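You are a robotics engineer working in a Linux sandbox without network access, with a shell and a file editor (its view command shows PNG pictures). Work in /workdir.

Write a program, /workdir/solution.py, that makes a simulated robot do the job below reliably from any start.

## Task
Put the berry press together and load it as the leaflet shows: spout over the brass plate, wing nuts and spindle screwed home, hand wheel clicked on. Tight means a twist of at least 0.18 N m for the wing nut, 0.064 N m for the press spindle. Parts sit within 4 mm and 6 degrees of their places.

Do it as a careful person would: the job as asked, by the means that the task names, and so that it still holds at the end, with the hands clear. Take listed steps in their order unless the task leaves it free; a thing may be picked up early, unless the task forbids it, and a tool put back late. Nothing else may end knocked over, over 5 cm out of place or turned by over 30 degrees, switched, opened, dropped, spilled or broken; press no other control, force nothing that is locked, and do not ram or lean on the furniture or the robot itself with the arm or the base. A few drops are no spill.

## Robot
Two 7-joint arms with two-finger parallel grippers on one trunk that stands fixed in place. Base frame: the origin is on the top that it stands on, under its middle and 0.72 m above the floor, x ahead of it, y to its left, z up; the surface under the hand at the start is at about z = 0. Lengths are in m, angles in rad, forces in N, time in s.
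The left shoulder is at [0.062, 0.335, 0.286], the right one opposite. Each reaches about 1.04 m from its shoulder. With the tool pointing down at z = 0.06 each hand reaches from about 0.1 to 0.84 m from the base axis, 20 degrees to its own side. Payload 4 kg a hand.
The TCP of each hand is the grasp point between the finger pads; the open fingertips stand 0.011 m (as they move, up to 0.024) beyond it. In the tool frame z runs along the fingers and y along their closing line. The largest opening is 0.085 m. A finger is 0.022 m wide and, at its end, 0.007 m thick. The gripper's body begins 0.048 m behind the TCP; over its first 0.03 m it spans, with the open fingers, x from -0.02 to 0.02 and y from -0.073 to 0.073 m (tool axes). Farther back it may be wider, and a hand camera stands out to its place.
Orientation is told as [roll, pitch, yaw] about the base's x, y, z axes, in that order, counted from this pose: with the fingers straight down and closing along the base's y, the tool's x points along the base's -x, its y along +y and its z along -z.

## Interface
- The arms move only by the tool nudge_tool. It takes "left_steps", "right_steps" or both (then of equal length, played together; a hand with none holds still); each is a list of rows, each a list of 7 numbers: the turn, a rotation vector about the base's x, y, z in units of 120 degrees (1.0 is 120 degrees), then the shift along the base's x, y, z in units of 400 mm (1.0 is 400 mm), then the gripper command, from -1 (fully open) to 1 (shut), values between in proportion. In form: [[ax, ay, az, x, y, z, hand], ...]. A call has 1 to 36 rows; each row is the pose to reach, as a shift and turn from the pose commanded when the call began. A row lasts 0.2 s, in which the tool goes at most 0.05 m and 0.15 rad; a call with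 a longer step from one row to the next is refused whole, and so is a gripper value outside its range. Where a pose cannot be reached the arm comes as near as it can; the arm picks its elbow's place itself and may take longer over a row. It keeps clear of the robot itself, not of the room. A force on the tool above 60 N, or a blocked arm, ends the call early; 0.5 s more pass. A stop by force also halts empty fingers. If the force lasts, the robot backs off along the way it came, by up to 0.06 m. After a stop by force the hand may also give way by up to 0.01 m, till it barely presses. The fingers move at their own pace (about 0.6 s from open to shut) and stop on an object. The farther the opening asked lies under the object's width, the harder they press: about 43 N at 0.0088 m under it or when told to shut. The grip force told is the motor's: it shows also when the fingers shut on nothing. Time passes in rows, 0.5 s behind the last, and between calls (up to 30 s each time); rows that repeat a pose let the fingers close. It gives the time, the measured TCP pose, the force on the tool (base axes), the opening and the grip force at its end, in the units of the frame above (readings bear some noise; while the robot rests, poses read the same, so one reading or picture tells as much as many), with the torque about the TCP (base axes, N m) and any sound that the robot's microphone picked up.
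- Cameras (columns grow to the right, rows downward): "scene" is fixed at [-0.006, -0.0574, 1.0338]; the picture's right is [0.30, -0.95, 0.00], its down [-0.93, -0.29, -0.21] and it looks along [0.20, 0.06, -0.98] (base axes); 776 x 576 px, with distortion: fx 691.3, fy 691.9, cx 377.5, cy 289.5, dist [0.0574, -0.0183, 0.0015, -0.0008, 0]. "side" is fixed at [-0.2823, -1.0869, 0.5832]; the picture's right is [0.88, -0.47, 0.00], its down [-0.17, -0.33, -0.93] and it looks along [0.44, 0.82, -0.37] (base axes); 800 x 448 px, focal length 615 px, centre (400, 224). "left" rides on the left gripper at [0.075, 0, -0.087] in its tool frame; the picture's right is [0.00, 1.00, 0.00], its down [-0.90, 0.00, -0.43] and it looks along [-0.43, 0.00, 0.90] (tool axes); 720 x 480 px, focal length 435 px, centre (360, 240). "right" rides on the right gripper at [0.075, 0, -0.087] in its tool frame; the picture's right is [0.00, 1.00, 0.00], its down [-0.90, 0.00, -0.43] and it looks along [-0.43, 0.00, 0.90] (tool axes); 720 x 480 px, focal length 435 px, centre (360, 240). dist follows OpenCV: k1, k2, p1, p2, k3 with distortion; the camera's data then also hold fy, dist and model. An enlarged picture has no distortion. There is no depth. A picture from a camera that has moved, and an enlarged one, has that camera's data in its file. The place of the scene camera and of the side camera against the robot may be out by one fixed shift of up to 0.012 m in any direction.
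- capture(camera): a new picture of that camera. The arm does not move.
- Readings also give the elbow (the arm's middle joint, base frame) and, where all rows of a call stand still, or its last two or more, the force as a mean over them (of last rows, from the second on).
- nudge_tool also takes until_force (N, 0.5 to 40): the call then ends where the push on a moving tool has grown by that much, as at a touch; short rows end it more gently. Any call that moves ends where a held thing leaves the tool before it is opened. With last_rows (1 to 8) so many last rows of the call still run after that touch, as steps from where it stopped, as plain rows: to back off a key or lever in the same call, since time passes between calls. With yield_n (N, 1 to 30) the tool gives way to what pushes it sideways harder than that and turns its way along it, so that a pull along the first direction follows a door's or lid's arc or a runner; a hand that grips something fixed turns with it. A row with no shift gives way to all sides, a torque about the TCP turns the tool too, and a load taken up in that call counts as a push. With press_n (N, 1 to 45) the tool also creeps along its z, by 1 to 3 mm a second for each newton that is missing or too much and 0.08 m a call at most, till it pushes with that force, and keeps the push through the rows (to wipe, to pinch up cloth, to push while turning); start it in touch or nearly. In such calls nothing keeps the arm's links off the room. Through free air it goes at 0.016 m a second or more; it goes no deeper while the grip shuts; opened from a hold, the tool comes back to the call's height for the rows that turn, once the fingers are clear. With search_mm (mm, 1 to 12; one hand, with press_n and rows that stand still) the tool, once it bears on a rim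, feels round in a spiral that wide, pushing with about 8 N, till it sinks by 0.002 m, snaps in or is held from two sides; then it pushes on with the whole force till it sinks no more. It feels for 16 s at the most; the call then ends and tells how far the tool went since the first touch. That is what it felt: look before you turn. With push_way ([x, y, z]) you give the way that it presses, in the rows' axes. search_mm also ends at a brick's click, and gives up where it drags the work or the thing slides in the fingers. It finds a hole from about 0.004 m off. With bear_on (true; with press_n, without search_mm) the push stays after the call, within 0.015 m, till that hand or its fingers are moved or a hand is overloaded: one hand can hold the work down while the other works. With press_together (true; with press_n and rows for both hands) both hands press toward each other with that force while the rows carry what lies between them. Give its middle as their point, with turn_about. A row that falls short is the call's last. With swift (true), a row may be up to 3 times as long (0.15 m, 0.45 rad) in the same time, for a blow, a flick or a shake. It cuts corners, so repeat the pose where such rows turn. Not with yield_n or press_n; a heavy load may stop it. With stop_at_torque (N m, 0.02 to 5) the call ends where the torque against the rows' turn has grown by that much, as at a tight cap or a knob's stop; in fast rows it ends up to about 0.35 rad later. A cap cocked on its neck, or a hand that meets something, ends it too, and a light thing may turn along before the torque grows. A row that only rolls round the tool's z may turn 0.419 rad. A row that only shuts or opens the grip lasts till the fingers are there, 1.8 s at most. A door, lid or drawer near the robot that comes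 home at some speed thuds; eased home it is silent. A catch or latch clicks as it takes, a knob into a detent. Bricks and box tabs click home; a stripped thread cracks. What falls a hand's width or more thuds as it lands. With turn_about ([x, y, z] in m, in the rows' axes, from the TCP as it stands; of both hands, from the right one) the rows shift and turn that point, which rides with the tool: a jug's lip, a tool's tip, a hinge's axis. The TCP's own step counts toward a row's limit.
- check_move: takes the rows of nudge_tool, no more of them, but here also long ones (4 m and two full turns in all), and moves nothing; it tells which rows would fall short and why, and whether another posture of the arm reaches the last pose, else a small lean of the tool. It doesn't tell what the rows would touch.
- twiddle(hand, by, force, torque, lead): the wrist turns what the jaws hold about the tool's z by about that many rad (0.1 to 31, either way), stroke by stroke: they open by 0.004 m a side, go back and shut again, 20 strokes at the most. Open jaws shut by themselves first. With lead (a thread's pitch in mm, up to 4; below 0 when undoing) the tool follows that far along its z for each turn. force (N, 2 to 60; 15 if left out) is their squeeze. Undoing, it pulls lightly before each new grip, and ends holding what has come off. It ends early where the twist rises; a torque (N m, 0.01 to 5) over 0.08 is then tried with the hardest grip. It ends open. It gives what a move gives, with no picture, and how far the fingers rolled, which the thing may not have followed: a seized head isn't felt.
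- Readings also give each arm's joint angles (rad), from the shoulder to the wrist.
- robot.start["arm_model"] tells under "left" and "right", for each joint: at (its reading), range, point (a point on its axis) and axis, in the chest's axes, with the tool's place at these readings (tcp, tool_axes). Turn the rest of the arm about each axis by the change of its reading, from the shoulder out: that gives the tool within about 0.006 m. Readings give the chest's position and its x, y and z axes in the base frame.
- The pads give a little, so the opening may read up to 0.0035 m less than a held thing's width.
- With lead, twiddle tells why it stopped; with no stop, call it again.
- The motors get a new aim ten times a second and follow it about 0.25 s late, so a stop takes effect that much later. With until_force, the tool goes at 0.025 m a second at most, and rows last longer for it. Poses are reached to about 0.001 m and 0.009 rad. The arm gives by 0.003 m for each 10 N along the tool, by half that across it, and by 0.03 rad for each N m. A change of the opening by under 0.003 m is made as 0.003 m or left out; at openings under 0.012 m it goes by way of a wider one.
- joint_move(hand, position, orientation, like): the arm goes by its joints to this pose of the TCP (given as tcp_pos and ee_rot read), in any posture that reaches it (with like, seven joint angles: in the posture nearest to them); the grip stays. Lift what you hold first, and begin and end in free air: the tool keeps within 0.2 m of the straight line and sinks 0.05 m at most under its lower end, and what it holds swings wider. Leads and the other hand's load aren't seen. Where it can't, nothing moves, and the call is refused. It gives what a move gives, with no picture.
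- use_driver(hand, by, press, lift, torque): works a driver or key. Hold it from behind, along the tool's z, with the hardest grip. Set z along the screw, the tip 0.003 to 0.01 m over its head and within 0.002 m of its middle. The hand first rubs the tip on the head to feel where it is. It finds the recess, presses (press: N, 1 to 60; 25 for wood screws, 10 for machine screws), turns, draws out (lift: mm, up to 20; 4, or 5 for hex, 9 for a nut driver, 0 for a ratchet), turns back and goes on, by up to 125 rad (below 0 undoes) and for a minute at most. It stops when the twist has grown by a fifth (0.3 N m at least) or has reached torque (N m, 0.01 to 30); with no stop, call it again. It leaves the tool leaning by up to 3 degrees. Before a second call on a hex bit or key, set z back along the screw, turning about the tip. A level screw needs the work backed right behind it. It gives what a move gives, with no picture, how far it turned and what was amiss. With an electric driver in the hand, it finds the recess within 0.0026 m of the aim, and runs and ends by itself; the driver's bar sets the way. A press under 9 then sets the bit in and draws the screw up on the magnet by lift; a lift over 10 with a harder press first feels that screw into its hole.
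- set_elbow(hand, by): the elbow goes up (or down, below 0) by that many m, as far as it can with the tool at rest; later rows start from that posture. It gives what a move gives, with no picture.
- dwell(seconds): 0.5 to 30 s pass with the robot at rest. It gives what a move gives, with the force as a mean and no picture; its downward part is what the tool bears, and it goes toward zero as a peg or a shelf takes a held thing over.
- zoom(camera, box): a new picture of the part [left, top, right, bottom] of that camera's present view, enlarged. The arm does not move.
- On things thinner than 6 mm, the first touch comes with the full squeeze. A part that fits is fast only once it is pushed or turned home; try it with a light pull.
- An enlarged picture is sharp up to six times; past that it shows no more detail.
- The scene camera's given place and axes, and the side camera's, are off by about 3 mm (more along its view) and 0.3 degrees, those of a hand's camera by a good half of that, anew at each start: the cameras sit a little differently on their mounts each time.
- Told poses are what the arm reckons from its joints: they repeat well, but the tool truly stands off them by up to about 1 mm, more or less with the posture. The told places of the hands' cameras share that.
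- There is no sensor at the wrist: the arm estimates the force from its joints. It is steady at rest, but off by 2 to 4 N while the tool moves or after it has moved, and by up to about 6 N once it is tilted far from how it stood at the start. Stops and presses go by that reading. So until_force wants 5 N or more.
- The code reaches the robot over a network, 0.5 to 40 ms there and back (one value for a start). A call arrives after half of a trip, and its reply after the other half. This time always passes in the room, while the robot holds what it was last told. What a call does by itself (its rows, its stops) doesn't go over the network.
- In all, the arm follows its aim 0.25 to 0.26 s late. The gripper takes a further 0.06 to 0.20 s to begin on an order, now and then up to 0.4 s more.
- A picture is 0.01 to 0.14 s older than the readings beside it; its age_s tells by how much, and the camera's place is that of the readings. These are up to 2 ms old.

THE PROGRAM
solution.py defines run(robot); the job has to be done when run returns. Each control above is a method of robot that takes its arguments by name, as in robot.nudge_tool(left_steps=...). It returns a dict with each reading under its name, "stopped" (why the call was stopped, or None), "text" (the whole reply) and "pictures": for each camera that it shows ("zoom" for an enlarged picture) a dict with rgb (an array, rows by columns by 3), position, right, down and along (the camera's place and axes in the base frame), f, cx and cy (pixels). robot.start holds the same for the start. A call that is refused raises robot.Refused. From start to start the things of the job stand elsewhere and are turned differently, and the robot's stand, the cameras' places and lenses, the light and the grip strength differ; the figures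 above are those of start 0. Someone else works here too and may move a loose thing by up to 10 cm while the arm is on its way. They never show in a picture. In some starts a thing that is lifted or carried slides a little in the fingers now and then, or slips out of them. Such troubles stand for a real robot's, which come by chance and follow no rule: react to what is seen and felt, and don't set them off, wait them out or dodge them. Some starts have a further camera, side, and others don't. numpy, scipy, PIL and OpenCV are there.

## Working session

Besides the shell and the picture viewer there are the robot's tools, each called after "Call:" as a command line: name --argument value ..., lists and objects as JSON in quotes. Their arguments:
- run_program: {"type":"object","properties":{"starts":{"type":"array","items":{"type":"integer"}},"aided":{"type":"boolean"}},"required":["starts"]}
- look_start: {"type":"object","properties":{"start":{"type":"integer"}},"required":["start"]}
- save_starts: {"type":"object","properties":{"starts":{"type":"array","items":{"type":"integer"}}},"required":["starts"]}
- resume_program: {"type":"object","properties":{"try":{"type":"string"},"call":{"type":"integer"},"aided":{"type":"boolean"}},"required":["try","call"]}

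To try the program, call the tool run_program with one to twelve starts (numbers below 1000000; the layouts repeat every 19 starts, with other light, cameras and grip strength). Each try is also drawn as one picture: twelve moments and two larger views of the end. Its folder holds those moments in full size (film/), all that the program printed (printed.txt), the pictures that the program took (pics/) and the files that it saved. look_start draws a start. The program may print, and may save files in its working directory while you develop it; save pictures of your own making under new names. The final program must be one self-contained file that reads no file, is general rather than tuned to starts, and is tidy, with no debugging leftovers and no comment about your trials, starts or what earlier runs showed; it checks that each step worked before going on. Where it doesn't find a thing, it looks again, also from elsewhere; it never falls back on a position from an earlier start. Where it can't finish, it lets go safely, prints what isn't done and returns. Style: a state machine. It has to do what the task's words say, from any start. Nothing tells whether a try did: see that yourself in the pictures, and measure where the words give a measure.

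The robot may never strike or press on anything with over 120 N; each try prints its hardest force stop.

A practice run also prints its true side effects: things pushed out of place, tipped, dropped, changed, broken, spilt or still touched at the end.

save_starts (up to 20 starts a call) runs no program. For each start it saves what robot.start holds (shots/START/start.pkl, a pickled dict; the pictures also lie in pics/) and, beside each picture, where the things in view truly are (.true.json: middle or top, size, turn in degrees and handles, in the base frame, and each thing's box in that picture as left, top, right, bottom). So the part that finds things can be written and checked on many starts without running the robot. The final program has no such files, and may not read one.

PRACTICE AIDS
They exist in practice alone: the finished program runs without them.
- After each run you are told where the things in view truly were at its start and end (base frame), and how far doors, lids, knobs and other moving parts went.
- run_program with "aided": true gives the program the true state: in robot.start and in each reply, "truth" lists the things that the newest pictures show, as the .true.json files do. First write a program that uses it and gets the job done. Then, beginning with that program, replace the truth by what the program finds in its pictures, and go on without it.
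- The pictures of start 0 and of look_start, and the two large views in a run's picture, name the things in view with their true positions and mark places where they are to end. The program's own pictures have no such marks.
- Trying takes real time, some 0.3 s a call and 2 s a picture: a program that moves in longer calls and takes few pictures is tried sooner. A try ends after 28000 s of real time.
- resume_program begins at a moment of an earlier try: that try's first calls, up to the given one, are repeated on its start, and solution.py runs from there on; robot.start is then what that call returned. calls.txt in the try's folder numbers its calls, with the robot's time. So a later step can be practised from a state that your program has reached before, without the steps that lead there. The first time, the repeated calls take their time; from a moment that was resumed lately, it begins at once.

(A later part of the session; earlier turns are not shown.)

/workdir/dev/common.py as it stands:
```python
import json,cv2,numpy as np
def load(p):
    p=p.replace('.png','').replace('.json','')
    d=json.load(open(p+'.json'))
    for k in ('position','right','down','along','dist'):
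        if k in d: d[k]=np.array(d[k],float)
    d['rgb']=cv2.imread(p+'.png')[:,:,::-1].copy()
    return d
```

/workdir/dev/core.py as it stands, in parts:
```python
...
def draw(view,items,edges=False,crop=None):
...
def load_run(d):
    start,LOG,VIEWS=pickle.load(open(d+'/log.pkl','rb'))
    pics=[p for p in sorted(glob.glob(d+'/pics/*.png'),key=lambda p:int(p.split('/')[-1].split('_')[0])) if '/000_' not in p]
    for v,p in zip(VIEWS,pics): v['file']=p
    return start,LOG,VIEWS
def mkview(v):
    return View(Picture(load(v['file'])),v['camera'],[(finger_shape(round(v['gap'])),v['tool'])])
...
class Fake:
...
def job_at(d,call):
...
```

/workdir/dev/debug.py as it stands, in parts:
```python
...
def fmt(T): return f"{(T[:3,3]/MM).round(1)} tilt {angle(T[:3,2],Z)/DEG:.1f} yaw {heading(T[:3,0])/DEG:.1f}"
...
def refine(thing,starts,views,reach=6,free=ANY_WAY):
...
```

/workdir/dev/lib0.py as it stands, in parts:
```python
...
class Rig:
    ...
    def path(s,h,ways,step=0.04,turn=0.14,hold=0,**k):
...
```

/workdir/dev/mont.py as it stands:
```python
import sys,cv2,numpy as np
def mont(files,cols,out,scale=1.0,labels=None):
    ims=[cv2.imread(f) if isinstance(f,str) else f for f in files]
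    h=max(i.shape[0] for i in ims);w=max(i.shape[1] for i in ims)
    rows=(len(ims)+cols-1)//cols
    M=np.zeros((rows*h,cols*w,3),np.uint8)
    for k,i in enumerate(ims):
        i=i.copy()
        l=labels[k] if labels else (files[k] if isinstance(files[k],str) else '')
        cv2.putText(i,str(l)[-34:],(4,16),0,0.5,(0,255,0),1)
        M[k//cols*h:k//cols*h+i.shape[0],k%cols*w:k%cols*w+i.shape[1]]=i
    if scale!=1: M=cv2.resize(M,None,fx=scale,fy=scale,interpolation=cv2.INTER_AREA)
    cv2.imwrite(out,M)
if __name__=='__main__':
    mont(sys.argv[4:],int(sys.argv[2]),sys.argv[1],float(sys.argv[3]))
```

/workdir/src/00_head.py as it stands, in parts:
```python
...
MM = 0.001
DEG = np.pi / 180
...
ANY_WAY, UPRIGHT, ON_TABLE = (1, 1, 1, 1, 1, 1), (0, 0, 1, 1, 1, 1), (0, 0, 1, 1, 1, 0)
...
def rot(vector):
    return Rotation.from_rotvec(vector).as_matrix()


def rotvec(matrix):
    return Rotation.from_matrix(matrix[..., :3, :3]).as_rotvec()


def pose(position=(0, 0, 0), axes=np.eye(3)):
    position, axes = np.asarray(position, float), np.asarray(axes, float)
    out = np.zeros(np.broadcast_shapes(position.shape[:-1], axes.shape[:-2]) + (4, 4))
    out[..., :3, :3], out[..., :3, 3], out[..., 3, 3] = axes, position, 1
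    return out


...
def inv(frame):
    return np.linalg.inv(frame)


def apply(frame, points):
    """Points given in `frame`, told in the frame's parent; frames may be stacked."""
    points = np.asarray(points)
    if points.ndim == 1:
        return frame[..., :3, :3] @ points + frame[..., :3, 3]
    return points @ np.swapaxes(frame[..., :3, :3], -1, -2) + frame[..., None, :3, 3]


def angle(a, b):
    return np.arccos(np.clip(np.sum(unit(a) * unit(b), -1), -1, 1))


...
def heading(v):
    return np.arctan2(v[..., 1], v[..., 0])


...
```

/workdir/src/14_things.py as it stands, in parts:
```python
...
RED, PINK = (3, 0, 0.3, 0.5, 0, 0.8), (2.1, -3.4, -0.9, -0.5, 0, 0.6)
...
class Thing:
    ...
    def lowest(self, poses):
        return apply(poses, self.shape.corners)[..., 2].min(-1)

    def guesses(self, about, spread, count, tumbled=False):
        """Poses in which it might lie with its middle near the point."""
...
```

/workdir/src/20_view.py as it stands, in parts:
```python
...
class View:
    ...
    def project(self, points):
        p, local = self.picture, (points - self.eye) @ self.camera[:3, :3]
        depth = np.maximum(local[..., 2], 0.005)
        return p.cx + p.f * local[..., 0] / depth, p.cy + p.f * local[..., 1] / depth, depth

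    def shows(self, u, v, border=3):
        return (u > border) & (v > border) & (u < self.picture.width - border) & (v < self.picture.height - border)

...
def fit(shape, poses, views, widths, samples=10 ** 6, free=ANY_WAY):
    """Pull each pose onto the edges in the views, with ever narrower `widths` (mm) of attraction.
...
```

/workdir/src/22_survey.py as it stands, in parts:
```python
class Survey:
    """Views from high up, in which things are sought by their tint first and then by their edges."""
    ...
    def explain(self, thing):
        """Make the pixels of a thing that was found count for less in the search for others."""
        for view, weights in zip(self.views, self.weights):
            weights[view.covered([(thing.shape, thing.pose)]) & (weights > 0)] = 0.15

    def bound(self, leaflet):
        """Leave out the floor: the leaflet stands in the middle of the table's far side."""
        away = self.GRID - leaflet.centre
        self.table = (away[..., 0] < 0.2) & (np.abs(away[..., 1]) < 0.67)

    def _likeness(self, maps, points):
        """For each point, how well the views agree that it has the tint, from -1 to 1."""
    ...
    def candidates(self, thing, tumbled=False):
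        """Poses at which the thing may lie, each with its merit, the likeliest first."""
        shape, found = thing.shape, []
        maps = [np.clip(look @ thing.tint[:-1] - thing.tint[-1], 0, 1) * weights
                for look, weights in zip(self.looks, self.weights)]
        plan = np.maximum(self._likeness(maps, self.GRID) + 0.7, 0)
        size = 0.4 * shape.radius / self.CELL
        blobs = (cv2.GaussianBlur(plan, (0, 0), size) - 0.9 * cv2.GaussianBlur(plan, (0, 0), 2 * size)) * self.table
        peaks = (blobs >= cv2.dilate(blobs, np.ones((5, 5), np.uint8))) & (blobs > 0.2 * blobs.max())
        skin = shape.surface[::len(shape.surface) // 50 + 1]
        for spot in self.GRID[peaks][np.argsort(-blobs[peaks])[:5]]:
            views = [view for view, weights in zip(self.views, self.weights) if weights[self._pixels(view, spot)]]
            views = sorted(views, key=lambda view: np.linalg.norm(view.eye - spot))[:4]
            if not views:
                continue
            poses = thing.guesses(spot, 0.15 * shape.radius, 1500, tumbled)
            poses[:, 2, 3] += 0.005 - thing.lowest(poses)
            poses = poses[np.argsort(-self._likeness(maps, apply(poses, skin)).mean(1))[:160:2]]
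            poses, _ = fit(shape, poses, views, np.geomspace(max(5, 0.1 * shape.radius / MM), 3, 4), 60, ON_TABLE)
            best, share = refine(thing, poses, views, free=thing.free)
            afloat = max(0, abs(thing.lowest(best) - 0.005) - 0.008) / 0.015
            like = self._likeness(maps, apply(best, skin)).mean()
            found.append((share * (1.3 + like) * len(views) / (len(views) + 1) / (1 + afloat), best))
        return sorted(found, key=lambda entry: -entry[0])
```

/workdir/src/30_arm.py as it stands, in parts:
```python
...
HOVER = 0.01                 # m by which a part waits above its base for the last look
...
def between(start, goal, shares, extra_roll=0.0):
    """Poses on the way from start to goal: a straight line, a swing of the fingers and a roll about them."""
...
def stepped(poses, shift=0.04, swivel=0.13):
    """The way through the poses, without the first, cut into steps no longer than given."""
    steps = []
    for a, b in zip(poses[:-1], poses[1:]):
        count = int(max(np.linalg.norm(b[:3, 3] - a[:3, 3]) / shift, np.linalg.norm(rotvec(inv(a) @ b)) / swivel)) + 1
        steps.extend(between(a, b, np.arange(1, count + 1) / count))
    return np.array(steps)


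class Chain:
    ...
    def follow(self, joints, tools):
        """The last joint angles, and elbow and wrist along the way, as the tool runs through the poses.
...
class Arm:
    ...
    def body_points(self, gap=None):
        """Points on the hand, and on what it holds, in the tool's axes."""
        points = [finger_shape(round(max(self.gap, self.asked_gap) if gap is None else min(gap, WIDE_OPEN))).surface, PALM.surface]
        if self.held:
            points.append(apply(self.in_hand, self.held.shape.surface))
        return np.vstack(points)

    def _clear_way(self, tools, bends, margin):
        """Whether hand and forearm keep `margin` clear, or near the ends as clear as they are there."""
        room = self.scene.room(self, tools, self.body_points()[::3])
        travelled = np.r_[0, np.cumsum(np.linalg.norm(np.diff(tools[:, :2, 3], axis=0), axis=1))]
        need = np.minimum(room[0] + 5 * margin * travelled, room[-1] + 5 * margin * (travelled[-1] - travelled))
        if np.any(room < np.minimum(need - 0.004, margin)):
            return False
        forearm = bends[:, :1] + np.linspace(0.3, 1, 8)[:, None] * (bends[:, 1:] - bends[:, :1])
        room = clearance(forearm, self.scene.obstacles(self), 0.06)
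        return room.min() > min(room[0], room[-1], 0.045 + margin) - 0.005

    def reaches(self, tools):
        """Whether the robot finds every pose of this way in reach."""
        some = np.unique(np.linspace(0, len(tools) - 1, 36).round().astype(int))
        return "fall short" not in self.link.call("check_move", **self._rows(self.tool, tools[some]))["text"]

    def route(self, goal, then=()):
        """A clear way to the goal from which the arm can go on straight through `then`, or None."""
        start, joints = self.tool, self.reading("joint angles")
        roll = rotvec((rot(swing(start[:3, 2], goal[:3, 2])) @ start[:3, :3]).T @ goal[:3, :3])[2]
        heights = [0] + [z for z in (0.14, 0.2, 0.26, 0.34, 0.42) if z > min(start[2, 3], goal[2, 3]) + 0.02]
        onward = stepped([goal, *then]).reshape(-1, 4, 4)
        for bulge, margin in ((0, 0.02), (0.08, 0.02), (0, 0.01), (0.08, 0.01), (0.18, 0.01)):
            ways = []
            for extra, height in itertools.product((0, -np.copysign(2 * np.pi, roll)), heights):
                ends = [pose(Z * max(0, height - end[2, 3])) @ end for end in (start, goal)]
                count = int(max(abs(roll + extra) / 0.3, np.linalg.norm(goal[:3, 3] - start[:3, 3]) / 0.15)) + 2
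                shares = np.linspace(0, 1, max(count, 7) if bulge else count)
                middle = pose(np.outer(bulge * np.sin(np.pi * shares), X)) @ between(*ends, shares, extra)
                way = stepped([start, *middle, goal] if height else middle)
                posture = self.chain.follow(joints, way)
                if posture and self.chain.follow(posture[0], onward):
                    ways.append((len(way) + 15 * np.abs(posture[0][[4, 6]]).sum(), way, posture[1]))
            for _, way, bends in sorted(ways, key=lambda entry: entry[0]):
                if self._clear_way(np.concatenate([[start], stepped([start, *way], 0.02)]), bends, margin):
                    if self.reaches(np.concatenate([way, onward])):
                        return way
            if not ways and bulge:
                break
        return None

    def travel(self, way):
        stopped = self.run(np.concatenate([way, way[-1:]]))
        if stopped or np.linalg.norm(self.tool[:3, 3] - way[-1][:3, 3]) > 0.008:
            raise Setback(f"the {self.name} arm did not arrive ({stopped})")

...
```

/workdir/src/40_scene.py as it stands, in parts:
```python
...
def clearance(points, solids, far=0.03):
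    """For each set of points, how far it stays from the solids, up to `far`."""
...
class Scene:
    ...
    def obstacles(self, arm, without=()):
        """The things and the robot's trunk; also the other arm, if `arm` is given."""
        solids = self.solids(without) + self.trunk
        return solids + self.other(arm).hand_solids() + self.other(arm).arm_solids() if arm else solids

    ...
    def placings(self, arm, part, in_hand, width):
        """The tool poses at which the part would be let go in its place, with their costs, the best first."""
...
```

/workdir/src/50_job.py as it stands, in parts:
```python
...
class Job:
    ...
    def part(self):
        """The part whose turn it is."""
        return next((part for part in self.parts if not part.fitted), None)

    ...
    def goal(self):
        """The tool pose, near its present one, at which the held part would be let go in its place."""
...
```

```bash
cd /workdir && python - <<'EOF'
p='src/30_arm.py';s=open(p).read()
a=s.index('        for bulge, margin in');b=s.index('    def travel(')
s=s[:a]+'''        tight = []
        for forward in ((0, 0), (0.05, 0), (0, 0.05), (0.06, 0.06), (0.15, 0.15)):
            ways = []
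            for extra, height in itertools.product((0, -np.copysign(2 * np.pi, roll)), heights):
                ends = [pose((x, 0, max(0, height - end[2, 3]))) @ end for x, end in zip(forward, (start, goal))]
                count = int(max(abs(roll + extra) / 0.3, np.linalg.norm(goal[:3, 3] - start[:3, 3]) / 0.15)) + 2
                way = stepped([start, *between(*ends, np.linspace(0, 1, count), extra), goal])
                posture = self.chain.follow(joints, way)
                if posture and self.chain.follow(posture[0], onward):
                    ways.append((len(way) + 15 * np.abs(posture[0][[4, 6]]).sum(), way, posture[1]))
            for _, way, bends in sorted(ways, key=lambda entry: entry[0]):
                margin = self._margin(np.concatenate([[start], stepped([start, *way], 0.02)]), bends)
                if margin == 0.02 and self.reaches(np.concatenate([way, onward])):
                    return way
                tight += [way] * (margin == 0.01)
        return next((way for way in tight[:3] if self.reaches(np.concatenate([way, onward]))), None)

'''+s[b:]
a=s.index('    def _clear_way(');b=s.index('    def reaches(')
s=s[:a]+'''    def _margin(self, tools, bends):
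        """How well hand and forearm keep clear on a way: by 0.02, 0.01 or 0 m. Near its ends less is needed."""
        room = self.scene.room(self, tools, self.body_points()[::3])
        forearm = bends[:, :1] + np.linspace(0.3, 1, 8)[:, None] * (bends[:, 1:] - bends[:, :1])
        arm_room = clearance(forearm, self.scene.obstacles(self), 0.06)
        gone = np.r_[0, np.cumsum(np.linalg.norm(np.diff(tools[:, :2, 3], axis=0), axis=1))]
        for margin in (0.02, 0.01):
            need = np.minimum(room[0] + 5 * margin * gone, room[-1] + 5 * margin * (gone[-1] - gone)) - 0.004
            if (np.all(room >= np.minimum(need, margin))
                    and arm_room.min() > min(arm_room[0], arm_room[-1], 0.045 + margin) - 0.005):
                return margin
        return 0

'''+s[b:]
s=s.replace('''        count = int(max(np.linalg.norm(b[:3, 3] - a[:3, 3]) / shift, np.linalg.norm(rotvec(inv(a) @ b)) / swivel)) + 1
        steps.extend(between(a, b, np.arange(1, count + 1) / count))
    return np.array(steps)
''','''        length = max(np.linalg.norm(b[:3, 3] - a[:3, 3]) / shift, np.linalg.norm(rotvec(inv(a) @ b)) / swivel)
        if length > 1e-6 or not steps:
            steps.extend(between(a, b, np.linspace(0, 1, int(length) + 2)[1:]))
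    return np.array(steps).reshape(-1, 4, 4)
''').replace("onward = stepped([goal, *then]).reshape(-1, 4, 4)","onward = stepped([goal, *then])")
open(p,'w').write(s)
EOF
cd dev && cat > t10.py <<'EOF'
from core import *
for d,c in (('010_start0',136),('010_start7',103)):
    job=job_at('/workdir/runs/'+d,c);arm=job.arm;part=job.part
    lift = pose((part.entry - part.fall + HOVER) * Z)
    P=job.scene.placings(arm,part,arm.in_hand,arm.hold.width)
    for _,t in P[:2]:
        t0=time.time();w=arm.route(lift@t,[t]);print(d,None if w is None else (len(w),w[:,:3,3].max(0)),time.time()-t0)
EOF
python t10.py; cut -c1-220 ../runs/011_start8/log.txt; ls ../runs/011_start8/pics | head -5; head -3 ../runs/011_start8/calls.txt;  tail -3 ../runs/011_start8/calls.txt
```

```text
010_start0 (19, array([0.304, 0.292, 0.26 ])) 0.22210097312927246
010_start0 (19, array([0.304, 0.292, 0.26 ])) 0.22150683403015137
010_start7 (17, array([0.35 , 0.318, 0.2  ])) 0.21943211555480957
010_start7 (14, array([0.35 , 0.318, 0.2  ])) 0.21337437629699707
[0 t236 cpu1] CARRY BERRY POUCH right
   fit0 check_hold berry pouch s 0.55 d [ 0.5  0.  -0.3] r [-0.  0. -0.] at [246.9  52.8  92.3] tilt 0.4 yaw -152.9 err [ 1.1 -0.1  0.3] ttilt 1
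[5 t242 cpu1] SET_IN BERRY POUCH right
    # 6 nudge_tool right {'until_force': 6} [] z 105.1 F [-1.5  0.8 -1.4] M [-0.43 -0.37  0.08] gap 52.9 grip 18.3 q7 -0.463
    # 7 nudge_tool right {} [] z 105.3 F [-1.5  0.8 -0.4] M [-0.43 -0.36  0.08] gap 58.8 grip 0.1 q7 -0.463
[8 t247 cpu1] VERIFY BERRY POUCH right
   fit1 measure_press press foot s 0.66 d [ 0.3  0.2 -0.3] r [0. 0. 0.] at [247.1  52.6  -1.4] tilt 0.0 yaw 42.0 err [-0.2 -0.6 -1.9] ttilt 0
   fit2 measure_press berry pouch s 0.46 d [-0.4 -3.3 -0.4] r [-20.9  12.9 -16.8] at [241.6  43.4  32.9] tilt 24.5 yaw -172.7 err [-0.6 -1.9 -0.7] ttilt 0
[15 t250 cpu2] NEXT_PART PRESS PLATE right
[15 t250 cpu2] AIM PRESS PLATE right
   fit3 measure_press press foot s 0.56 d [-0.5  0.4 -0.3] r [ 0.   0.  -0.4] at [246.6  53.   -1.7] tilt 0.0 yaw 41.6 err [-0.7 -0.2 -2.2] ttilt 0
   fit4 measure_press slatted cage s 0.58 d [0.1 0.1 0.8] r [ 0.4 -0.1  4.9] at [246.6  53.1  21.9] tilt 0.1 yaw 135.3 err [-0.3  0.1 -0.1] ttilt 0
[24 t261 cpu3] LOCATE PRESS PLATE left
   fit5 locate press plate s 0.66 d [ 0.5  0.4 -1.5] r [   0.7    1.4 -135.1] at [ 182.5 -199.7   -0.3] tilt 0.2 yaw -114.8 err [-0.4  0.3 -0.3] ttilt 0
[29 t270 cpu4] PICK PRESS PLATE left
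   take left w 14 cost 0.00 final True lean 0 worldlean 0 q [ 0.98  0.92 -0.67  1.45  0.63  0.99 -0.59]
   fit6 take press plate s 0.72 d [ 0.1 -0.1  0. ] r [ 0. -0. -0.] at [ 182.4 -199.9   -0.3] tilt 0.2 yaw -114.8 err [-0.5  0.2 -0.3] ttilt 0
    # 36 nudge_tool left {'until_force': 8} [] z 36.2 F [-0.5 -0.4  0.9] M [ 0.28 -0.09  0.11] gap 26.0 grip 0.0 q7 -0.604
    # 40 nudge_tool left {} [] z 36.1 F [-0.3  0.   0. ] M [ 0.19 -0.04 -0.09] gap 13.7 grip 30.8 q7 -0.604
   fit7 check_hold press plate s 0.70 d [-0.7 -0.   1.3] r [0. 0. 0.] at [ 182.5 -198.7   24.2] tilt 0.5 yaw -114.4 err [-0.4  1.3 -1.8] ttilt 0
   fit8 check_hold press plate s 0.70 d [-0.7 -0.   1.4] r [-0. -0. -0.] at [ 182.5 -198.7   24.2] tilt 0.5 yaw -114.4 err [-0.4  1.3 -1.8] ttilt 0
[42 t284 cpu5] CARRY PRESS PLATE left
   fit9 check_hold press plate s 0.70 d [-0. -0. -0.] r [0. 0. 0.] at [246.6  53.2  91.1] tilt 0.3 yaw -123.6 err [-0.5  1.2 -0.9] ttilt 1
   fit10 check_hold press plate s 0.70 d [ 0.  -0.  -0.1] r [ 0.   0.1 -0. ] at [246.6  53.1  91.1] tilt 0.4 yaw -123.6 err [-0.5  1.2 -0.9] ttilt 1
[46 t289 cpu5] SET_IN PRESS PLATE left
    # 47 nudge_tool left {'until_force': 6} [] z 105.2 F [ 0.7 -2.3  2.5] M [ 0.58 -0.14 -0.08] gap 13.7 grip 30.1 q7 -0.215
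    # 48 nudge_tool left {} [] z 105.3 F [ 0.7 -2.2  2.6] M [ 0.56 -0.14 -0.08] gap 20.4 grip 0.1 q7 -0.215
[49 t293 cpu5] VERIFY PRESS PLATE left
   fit11 measure_press press foot s 0.60 d [ 0.4 -0.2  0.7] r [0.  0.  0.3] at [247.   52.8  -1. ] tilt 0.0 yaw 41.9 err [-0.3 -0.4 -1.5] ttilt 0
   fit12 measure_press press plate s 0.74 d [ 1.1 -1.2 -0.3] r [-0.   0.1  1.1] at [247.7  51.8  67.6] tilt 0.1 yaw -122.4 err [-0.2 -0.2 -0.4] ttilt 0
[56 t297 cpu6] NEXT_PART THRUST BLOCK left
[56 t297 cpu6] AIM THRUST BLOCK left
   fit13 measure_press press foot s 0.70 d [-0.1 -0.3  0. ] r [0. 0. 0.] at [246.9  52.5  -0.9] tilt 0.0 yaw 41.9 err [-0.4 -0.7 -1.5] ttilt 0
   fit14 measure_press press plate s 0.72 d [ 0.2 -0.1  0.1] r [  0.2  -0.2 -20.1] at [247.9  51.4  67.7] tilt 0.2 yaw -142.5 err [-0.2 -0.6 -0.3] ttilt 0
[65 t308 cpu8] LOCATE THRUST BLOCK right
   fit15 locate thrust block s 0.26 d [1.3 1.4 2.4] r [ 38.9 -14.8  91.1] at [ 426.3 -265.6   14. ] tilt 29.9 yaw -65.0 err [172.8  84.1  12.6] ttilt 0
  [70] SETBACK in locate thrust block: the thrust block is no longer where it was seen
[70 t314 cpu9] RECOVER THRUST BLOCK right
fitted 5/11 real 89 cpu 9
209_zoom.json
209_zoom.png
213_zoom.json
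213_zoom.png
221_zoom.json
1 1.5 s nudge_tool
2 2.6 s nudge_tool
3 2.7 s check_move
250 312.4 s zoom
251 313.9 s nudge_tool
252 313.9 s zoom
```

```bash
cd /workdir/dev && cat t8.py par.sh; cat > t8.py <<'EOF'
"""survey vs truth: t8.py RUNDIR"""
from core import *
def survey_views(d):
    st,L,V=load_run(d)
    return st,[v for v in V if v['tag'].startswith('survey')][:8]
if __name__=='__main__':
  for d in sys.argv[1:]:
    st,vs=survey_views(d);job=Job(Fake(st))
    truth={}
    for tr in [st.get('truth')]+[v.get('truth') for v in vs]:
        for t in tr or []: truth[(t['name'],tuple(np.round(t['centre'],2)))]=t
    S=Survey([mkview(v) for v in vs],job.scene.trunk)
    for th in sorted(job.scene.things, key=lambda thing: (thing is not job.leaflet, tuple(thing.tint) != RED)):
        C=S.candidates(th);o=[]
        for m,T in C:
            c=apply(T,th.shape.centre);t=min(truth.values(),key=lambda t:np.linalg.norm(c-t['centre']));e=np.linalg.norm(c-t['centre'])
            o.append(f"{m:.2f}:{t['name'].split()[-1] if e<0.03 else (c/MM).round()}")
        print(th.name,*o)
        th.pose=C[0][1];S.explain(th)
        if th is job.leaflet: S.bound(th)
EOF
python t8.py ../runs/010_start8
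```

```text
from core import *
def things(): return [Thing('berry press leaflet',leaflet_shape(),WHITE,360),Thing('press foot',foot_shape(),RED,360),Thing('press yoke',yoke_shape(),RED,180,(0,0,10)),Thing('hand wheel',wheel_shape(),RED,0,(0,15)),
 Thing('berry pouch',pouch_shape(),PINK,0,(0,20),.8,True),Thing('juice pan',pan_shape(),WHITE,360),Thing('strainer plate',strainer_shape(),WHITE,0,(0,10)),Thing('slatted cage',cage_shape(),SLATS,0,(0,12),.5),
 Thing('press plate',plate_shape(),BROWN,0,(0,12)),Thing('thrust block',block_shape(),DARK,0,(0,15,30)),Thing('press spindle',spindle_shape(),STEEL,0,(0,68,79,79,90,100),.7,True),
 Thing('wing nut',nut_shape(),BRASS,180,(0,0,25,50,90,122)),Thing('wing nut',nut_shape(),BRASS,180,(0,0,25,50,90,122)),Thing('socket',socket_shape(),PEG),Thing('board',board_shape(),DEAL,180),Thing('board',board_shape(),DEAL,180)]
out={}
for d in sys.argv[1:]:
    st,L,V=load_run(d);vs=[mkview(v) for v in V if v['tag']=='survey']
    for v in vs: v.blockers+=[(MAST,pose()),(COLUMN,pose((.062,.335,0))),(COLUMN,pose((.062,-.335,0)))]
    sv=Survey(vs)
    for v in vs: v.blockers=v.blockers[:1]
    tr=st['truth'];rb=[t for t in tr if 'right berry' in t['name']][0]
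    tr.append(dict(name='socket',centre=apply(pose([*rb['centre'][:2],0],rot(Z*(rb['yaw']+90)*DEG)),(.075,-.075,.024)),yaw=0))
    for th in things():
        t0=time.time();c=sv.candidates(th);th.pose=c[0][1];sv.explain(th)
        if 'leaflet' in th.name: sv.table=(np.abs(sv.GRID[...,1]-th.centre[1])<.67)&(sv.GRID[...,0]<th.centre[0]+.2)
        t=min([t for t in tr if th.name in t['name']],key=lambda t:np.linalg.norm(t['centre']-th.centre));e=(th.centre-t['centre'])/MM
        false=[x for x in c if min(np.linalg.norm(t['centre']-apply(x[1],th.shape.centre)) for t in tr if th.name in t['name'])>.03]
        dy=(heading(th.pose[:3,0])/DEG-t['yaw']-(90 if th.name in('board','berry press leaflet') else 0)+th.period/2)%th.period-th.period/2 if th.period else 0
        dt=angle(th.pose[:3,2],Z)/DEG-t.get('tilt',0)
        out.setdefault(th.name,[]).append((d[-7:],c[0][0],c[0][2],false[0][0] if false else 0,e,dt,dy,time.time()-t0))
for n,r in out.items():
    print(f"{n:20s} merit {min(x[1] for x in r):.2f}-{max(x[1] for x in r):.2f} share {min(x[2] for x in r):.2f} false {max(x[3] for x in r):.2f} t {np.mean([x[7] for x in r]):.1f}")
    for x in r:
        if np.abs(x[4][:2]).max()>4 or abs(x[5])>10 or abs(x[6])>8: print('    BAD',x[0],round(x[1],2),x[4].round(0),round(x[5]),round(x[6]))
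#!/bin/bash
# par.sh script dirs... : run on two halves
s=$1; shift; a=("$@"); n=$(( (${#a[@]}+1)/2 ))
export OMP_NUM_THREADS=1 OPENBLAS_NUM_THREADS=1
python $s "${a[@]:0:$n}" > /tmp/p0 2>&1 &
python $s "${a[@]:$n}" > /tmp/p1 2>&1; wait; cat /tmp/p0 /tmp/p1
leaflet 0.74:leaflet
press foot 0.74:foot 0.06:[357. 489.  66.] 0.05:[ 286. -249.   65.]
press yoke 1.04:yoke 0.84:yoke 0.13:wheel
hand wheel 0.86:wheel 0.21:pouch
juice pan 0.95:pan 0.23:plate 0.04:[ 509. -145.    5.]
strainer plate 0.99:plate 0.04:spindle
slatted cage 0.30:cage 0.10:[500. 801.  40.] 0.08:[ 283. -348.   38.] 0.05:[550. 798.  21.] 0.05:[ 457. -277.   29.]
berry pouch 1.12:pouch 0.13:[ 753. -121.   29.]
press plate 0.65:plate 0.22:[ 428. -270.   28.] 0.14:block 0.13:[283. 778.  27.] 0.07:nut
thrust block 0.32:[ 429. -270.   21.] 0.18:spindle 0.15:nut 0.13:nut 0.13:block
wing nut 0.46:nut 0.39:nut 0.26:block 0.15:[477. 775.  12.] 0.13:[467. 756.  22.]
wing nut 0.39:nut 0.26:block 0.15:[477. 775.  12.] 0.13:[467. 756.  22.] 0.12:[563. 758.  38.]
press spindle 0.61:spindle
socket 0.23:block 0.17:[169. 755.  15.] 0.13:[582. 784.  12.] 0.07:[736. 339.   8.] 0.06:spindle
board 0.96:board 0.64:board 0.25:[506. 873.  22.] 0.13:[325. 861.  44.]
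board 0.64:board 0.25:[506. 873.  22.] 0.13:[325. 861.  44.]
```

```bash
cd /workdir/dev && cat > t11.py <<'EOF'
from t8 import *
d=sys.argv[1];name=sys.argv[2];st,vs=survey_views(d);job=Job(Fake(st))
views=[mkview(v) for v in vs];S=Survey(views,job.scene.trunk)
th=[t for t in job.scene.things if t.name==name][0]
tr=[t for t in st['truth'] if t['name']==name][0]
C=S.candidates(th);m,T=min(C,key=lambda c:np.linalg.norm(apply(c[1],th.shape.centre)-tr['centre']));print(m,fmt(T),tr)
ims=[]
for v in views:
    u,w,_=v.project(np.array(tr['centre']))
    if v.shows(u,w): ims+=[draw(v,[(th.shape,T)],edges=True,crop=330)]
mont(ims,len(ims),'/workdir/view/a.png')
EOF
python t11.py ../runs/010_start8 "thrust block"; cd ..; python dev/mont.py view/b.png 4 0.6 $(python - <<'EOF'
import sys;sys.path.insert(0,'/workdir/dev')
from t8 import *
print(*[v['file'] for v in survey_views('/workdir/runs/010_start8')[1]])
EOF
)
```

```text
0.33579879210944086 [ 324.2 -279.1   13.1] tilt 26.4 yaw -160.6 {'name': 'thrust block', 'centre': [0.258, -0.353, 0.011], 'size': [0.034, 0.034, 0.022], 'yaw': -23.0, 'tilt': 0, 'foot_top_z': [0.0, 0.022]}
```

View /workdir/view/a.png

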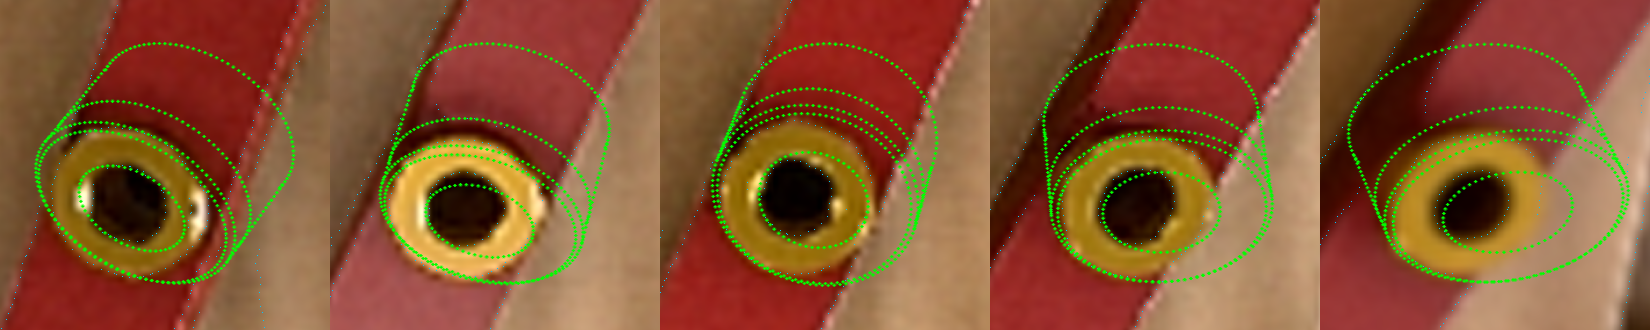

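View /workdir/view/b.png

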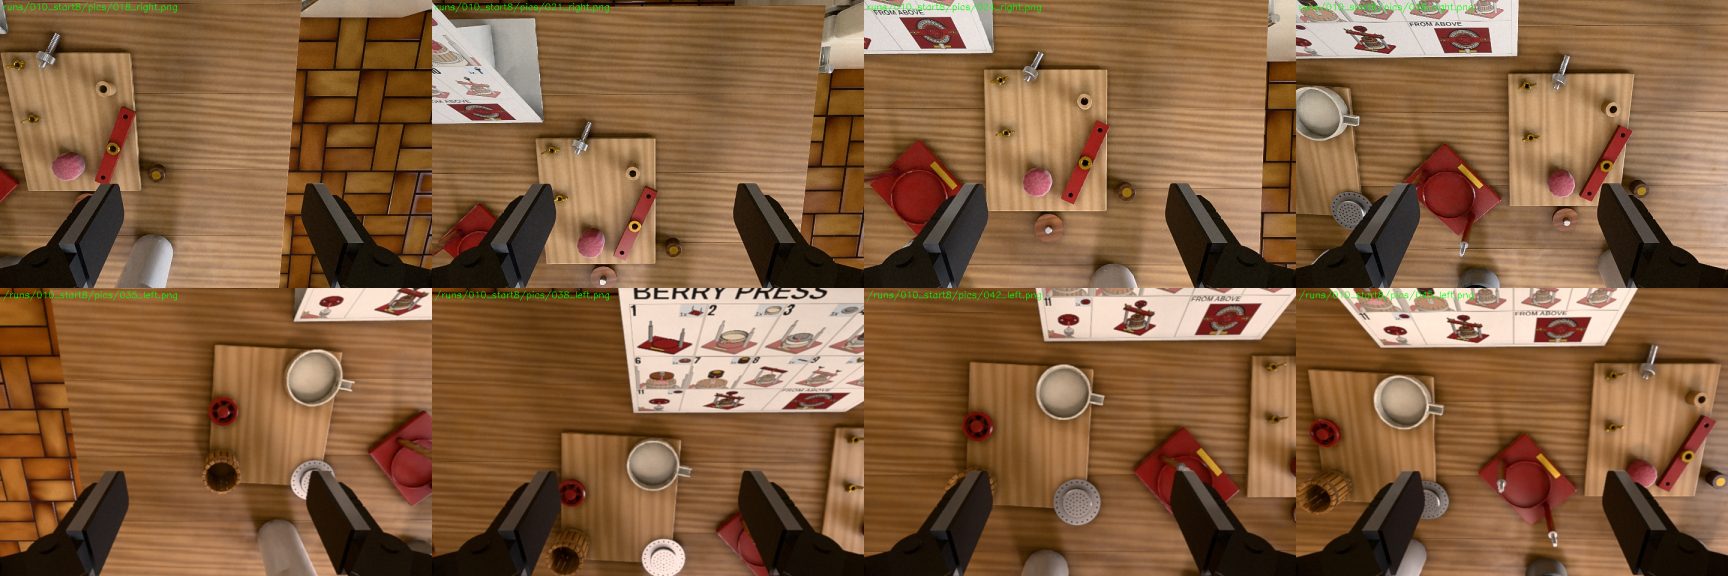

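```bash
cd /workdir/dev && cat > t11.py <<'EOF'
from t8 import *
d=sys.argv[1];name=sys.argv[2];st,vs=survey_views(d);job=Job(Fake(st))
views=[mkview(v) for v in vs];S=Survey(views,job.scene.trunk)
for th in sorted(job.scene.things, key=lambda thing: (thing is not job.leaflet, tuple(thing.tint) != RED)):
    C=S.candidates(th)
    if th.name==name: break
    th.pose=C[0][1];S.explain(th)
    if th is job.leaflet: S.bound(th)
tr=[t for t in st['truth'] if t['name']==name][0]
m,T=min(C,key=lambda c:np.linalg.norm(apply(c[1],th.shape.centre)-tr['centre']));print(m,fmt(T),tr)
ims=[];ims2=[];T0=pose(tr['centre']-th.shape.centre)
for v in views:
    u,w,_=v.project(np.array(tr['centre']))
    if v.shows(u,w): ims+=[draw(v,[(th.shape,T)],edges=True,crop=330)];ims2+=[draw(v,[(th.shape,T0)],edges=True,crop=330)]
mont(ims+ims2,len(ims),'/workdir/view/a.png')
T1,s=refine(th,T0[None],views[:4]);print(fmt(T1),s)
EOF
python t11.py ../runs/010_start8 "thrust block"
```

```text
0.12749994210083632 [ 266.5 -332.5   -9.6] tilt 8.9 yaw 166.7 {'name': 'thrust block', 'centre': [0.258, -0.353, 0.011], 'size': [0.034, 0.034, 0.022], 'yaw': -23.0, 'tilt': 0, 'foot_top_z': [0.0, 0.022]}
[ 256.9 -352.3    1.5] tilt 1.3 yaw 20.9 0.6695131453244827
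```

View /workdir/view/a.png

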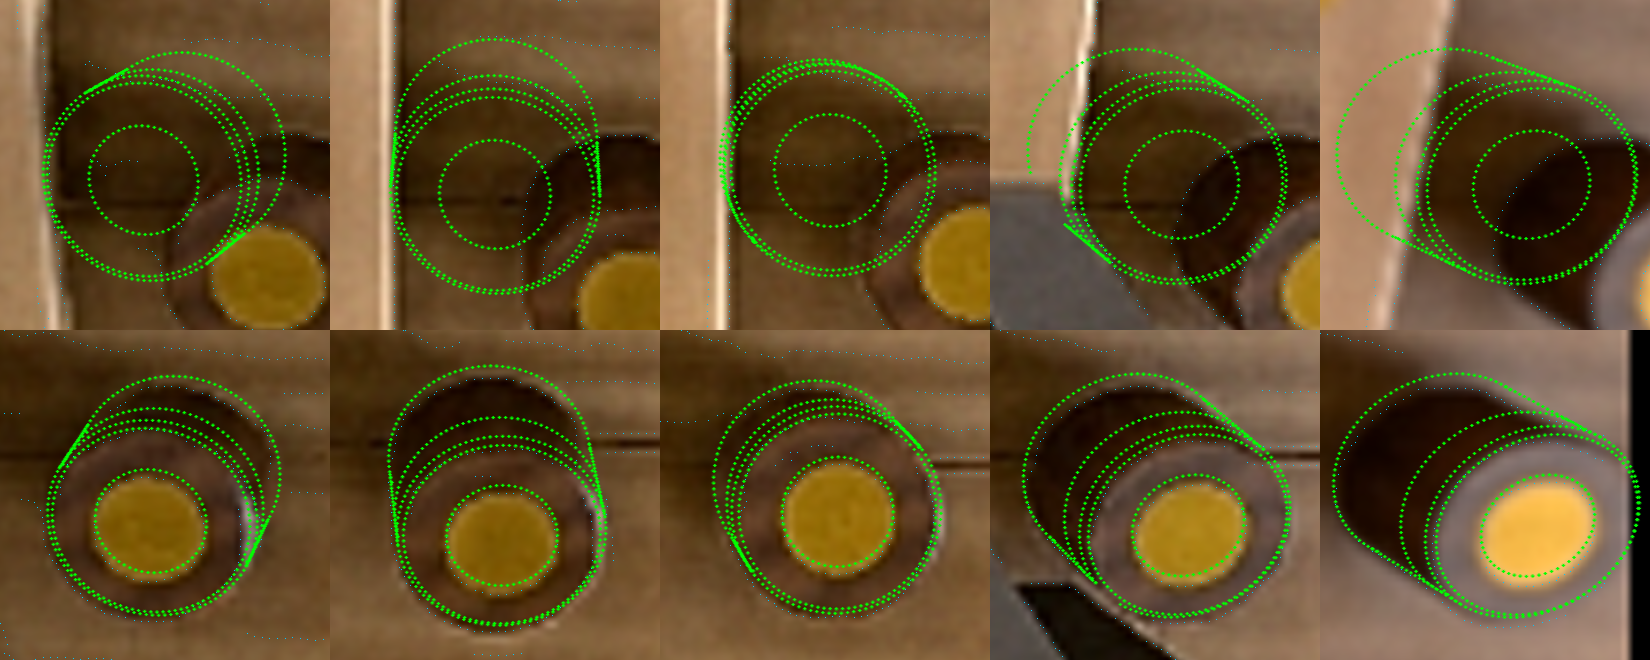

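```bash
cd /workdir && python - <<'EOF'
p='src/22_survey.py';s=open(p).read()
a=s.index('            poses = thing.guesses(spot');b=s.index('            best, share = refine')
s=s[:a]+'''            near, around = (thing.guesses(spot, spread * shape.radius, count, tumbled)
                            for spread, count in ((0.15, 1500), (0.5, 600)))
            for poses in (near, around):
                poses[:, 2, 3] += 0.005 - thing.lowest(poses)
            widths = np.geomspace(max(5, 0.1 * shape.radius / MM), 3, 4)
            by_tint = near[np.argsort(-self._likeness(maps, apply(near, skin)).mean(1))[:160:2]]
            by_edges = fit(shape, around, views, widths[:3], 36, ON_TABLE)[0][:60]
            poses, shares = fit(shape, np.concatenate([by_tint, by_edges]), views, widths, 60, ON_TABLE)
            poses = poses[np.argsort(-shares * (1.3 + self._likeness(maps, apply(poses, skin)).mean(1)))[:80]]
'''+s[b:]
open(p,'w').write(s)
EOF
cd dev; cat > t8.py <<'EOF'
"""survey vs truth: t8.py RUNDIR..."""
from core import *
def survey_views(d):
    st,L,V=load_run(d)
    return st,[v for v in V if v['tag'].startswith('survey')][:8]
ST=load_run('/workdir/runs/010_start8')[0]
if __name__=='__main__':
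  out={}
  for d in sys.argv[1:]:
    st,vs=survey_views(d);job=Job(Fake(ST))
    tr=st['truth'];rb=[t for t in tr if 'right berry' in t['name']][0]
    tr.append(dict(name='socket',centre=apply(pose([*rb['centre'][:2],0],rot(Z*(rb['yaw']+90)*DEG)),(.075,-.075,.024)),yaw=0))
    S=Survey([mkview(v) for v in vs],job.scene.trunk)
    for th in sorted(job.scene.things, key=lambda thing: (thing is not job.leaflet, tuple(thing.tint) != RED)):
        t0=time.time();c=S.candidates(th);th.pose=c[0][1];S.explain(th)
        if th is job.leaflet: S.bound(th)
        mine=[t for t in tr if th.name in t['name']]
        t=min(mine,key=lambda t:np.linalg.norm(t['centre']-th.centre));e=(th.centre-t['centre'])/MM
        false=[x for x in c if min(np.linalg.norm(t['centre']-apply(x[1],th.shape.centre)) for t in mine)>.03]
        dy=(heading(th.pose[:3,0])/DEG-t['yaw']-(90 if th.name in('board','leaflet') else 0)+th.period/2)%th.period-th.period/2 if th.period else 0
        dt=angle(th.pose[:3,2],Z)/DEG-t.get('tilt',0)
        out.setdefault(th.name,[]).append((d[-11:],c[0][0],0,false[0][0] if false else 0,e,dt,dy,time.time()-t0))
  for n,r in out.items():
    print(f"{n:20s} merit {min(x[1] for x in r):.2f}-{max(x[1] for x in r):.2f} false {max(x[3] for x in r):.2f} ratio {max(x[3]/x[1] for x in r):.2f} t {np.mean([x[7] for x in r]):.1f}",*[f"\n    BAD {x[0]} {x[1]:.2f} {x[4].round(0)} {x[5]:.0f} {x[6]:.0f}" for x in r if np.abs(x[4][:2]).max()>4 or abs(x[5])>12 or abs(x[6])>12])
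EOF
./par.sh t8.py ../runs/006* ../runs/007* ../runs/010_start{7,8}
```

```text
leaflet              merit 0.43-1.04 false 0.43 ratio 1.00 t 1.0 
    BAD /006_start0 0.43 [-2. 47. -4.] 0 0
press foot           merit 0.61-0.83 false 0.11 ratio 0.14 t 2.0
press yoke           merit 0.84-0.98 false 0.22 ratio 0.24 t 2.2
hand wheel           merit 0.86-1.07 false 0.24 ratio 0.26 t 1.1
juice pan            merit 0.72-1.05 false 0.25 ratio 0.23 t 1.8
strainer plate       merit 0.74-1.12 false 0.10 ratio 0.14 t 1.3
slatted cage         merit 0.38-0.58 false 0.10 ratio 0.27 t 2.5
berry pouch          merit 0.86-0.95 false 0.19 ratio 0.20 t 1.5 
    BAD 007_start29 0.87 [-0.  1. -2.] 19 0
press plate          merit 0.40-0.71 false 0.24 ratio 0.51 t 2.4
thrust block         merit 0.49-0.83 false 0.37 ratio 0.74 t 2.5
wing nut             merit 0.34-0.52 false 0.19 ratio 0.56 t 1.1 
    BAD /006_start0 0.41 [-0. -0. -1.] 13 -4
press spindle        merit 0.58-0.65 false 0.31 ratio 0.51 t 3.4
socket               merit 0.44-0.67 false 0.24 ratio 0.55 t 1.3
board                merit 0.59-1.06 false 0.41 ratio 0.69 t 1.0
leaflet              merit 0.28-0.85 false 0.28 ratio 1.00 t 0.5 
    BAD /010_start7 0.28 [  51. -818.    7.] 0 61
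press foot           merit 0.73-0.95 false 0.08 ratio 0.09 t 2.1
press yoke           merit 0.74-1.13 false 0.19 ratio 0.25 t 2.1
hand wheel           merit 0.17-1.03 false 0.23 ratio 1.00 t 1.1 
    BAD /010_start7 0.17 [-165. -555.    5.] 31 0
juice pan            merit 0.21-0.99 false 0.23 ratio 1.00 t 1.5 
    BAD /010_start7 0.21 [ 305. -424.    4.] 7 -61
strainer plate       merit 0.13-1.11 false 0.13 ratio 1.00 t 1.4 
    BAD /010_start7 0.13 [ 344. -327.   -4.] -8 0
slatted cage         merit 0.18-0.58 false 0.18 ratio 1.00 t 2.4 
    BAD /010_start7 0.18 [ -136. -1166.    14.] 14 0
berry pouch          merit 0.14-1.13 false 0.14 ratio 1.00 t 1.4 
    BAD /010_start7 0.14 [558. -11.  13.] 7 0
press plate          merit 0.58-0.77 false 0.28 ratio 0.38 t 2.4
thrust block         merit 0.45-0.78 false 0.49 ratio 0.87 t 2.7
wing nut             merit 0.34-0.56 false 0.22 ratio 0.57 t 1.4 
    BAD 007_start35 0.40 [ 0.  1. -1.] 17 -2 
    BAD /010_start7 0.49 [-2. -1. -2.] 17 -6 
    BAD /010_start8 0.39 [-1. -1.  1.] 16 7
press spindle        merit 0.46-0.72 false 0.30 ratio 0.60 t 3.1
socket               merit 0.62-0.78 false 0.22 ratio 0.34 t 1.2
board                merit 0.19-0.97 false 0.47 ratio 1.00 t 1.1 
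    BAD /010_start7 0.19 [-276. -548.    9.] 0 0
```

```bash
cd /workdir && python - <<'EOF'
p='src/22_survey.py';s=open(p).read()
s=s.replace('''            poses, shares = fit(shape, np.concatenate([by_tint, by_edges]), views, widths, 60, ON_TABLE)
            poses = poses[np.argsort(-shares * (1.3 + self._likeness(maps, apply(poses, skin)).mean(1)))[:80]]
            best, share = refine(thing, poses, views, free=thing.free)
            afloat = max(0, abs(thing.lowest(best) - 0.005) - 0.008) / 0.015
            like = self._likeness(maps, apply(best, skin)).mean()
            found.append((share * (1.3 + like) * len(views) / (len(views) + 1) / (1 + afloat), best))
''','''            for poses in (by_tint, by_edges):
                best, share = refine(thing, fit(shape, poses, views, widths, 60, ON_TABLE)[0], views, free=thing.free)
                afloat = max(0, abs(thing.lowest(best) - 0.005) - 0.008) / 0.015
                like = self._likeness(maps, apply(best, skin)).mean()
                found.append((share * (1.3 + like) * len(views) / (len(views) + 1) / (1 + afloat), best))
''')
open(p,'w').write(s)
EOF
cd dev; ./par.sh t8.py ../runs/006* ../runs/007* ../runs/010_start{7,8}
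```

```text
leaflet              merit 0.61-1.04 false 0.44 ratio 0.69 t 1.4
press foot           merit 0.61-0.83 false 0.11 ratio 0.14 t 3.0
press yoke           merit 0.83-0.98 false 0.22 ratio 0.24 t 3.5
hand wheel           merit 0.87-1.07 false 0.25 ratio 0.27 t 1.7
juice pan            merit 0.72-1.05 false 0.25 ratio 0.23 t 2.7
strainer plate       merit 0.74-1.12 false 0.11 ratio 0.14 t 1.9
slatted cage         merit 0.39-0.59 false 0.10 ratio 0.24 t 4.0
berry pouch          merit 0.87-0.96 false 0.20 ratio 0.23 t 2.7 
    BAD 007_start29 0.87 [-0.  1. -2.] 19 0
press plate          merit 0.41-0.72 false 0.25 ratio 0.49 t 3.8
thrust block         merit 0.49-0.83 false 0.37 ratio 0.74 t 4.1
wing nut             merit 0.33-0.52 false 0.22 ratio 0.57 t 1.8 
    BAD /006_start0 0.38 [-0. -0. -1.] 13 -3
press spindle        merit 0.58-0.68 false 0.27 ratio 0.40 t 5.9
socket               merit 0.45-0.67 false 0.10 ratio 0.20 t 2.1
board                merit 0.59-1.06 false 0.48 ratio 0.63 t 1.5
leaflet              merit 0.49-0.85 false 0.46 ratio 0.94 t 0.7 
    BAD /010_start7 0.49 [  1. -11.   9.] 0 1
press foot           merit 0.73-0.95 false 0.07 ratio 0.09 t 3.1
press yoke           merit 0.96-1.13 false 0.18 ratio 0.19 t 3.4
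hand wheel           merit 0.86-1.05 false 0.22 ratio 0.24 t 1.7
juice pan            merit 0.75-0.99 false 0.23 ratio 0.25 t 2.7
strainer plate       merit 0.91-1.11 false 0.12 ratio 0.11 t 2.2
slatted cage         merit 0.30-0.59 false 0.18 ratio 0.62 t 4.2
berry pouch          merit 0.83-1.13 false 0.18 ratio 0.16 t 2.5
press plate          merit 0.59-0.78 false 0.28 ratio 0.47 t 4.0
thrust block         merit 0.42-0.78 false 0.50 ratio 0.92 t 4.4
wing nut             merit 0.34-0.56 false 0.23 ratio 0.59 t 2.3 
    BAD 007_start35 0.40 [ 0.  1. -1.] 17 -2 
    BAD /010_start7 0.49 [-2. -1. -2.] 17 -6 
    BAD /010_start8 0.39 [-1. -1.  1.] 16 7
press spindle        merit 0.46-0.73 false 0.30 ratio 0.66 t 5.6
socket               merit 0.60-0.77 false 0.22 ratio 0.33 t 1.9
board                merit 0.64-0.97 false 0.47 ratio 0.62 t 1.8
```

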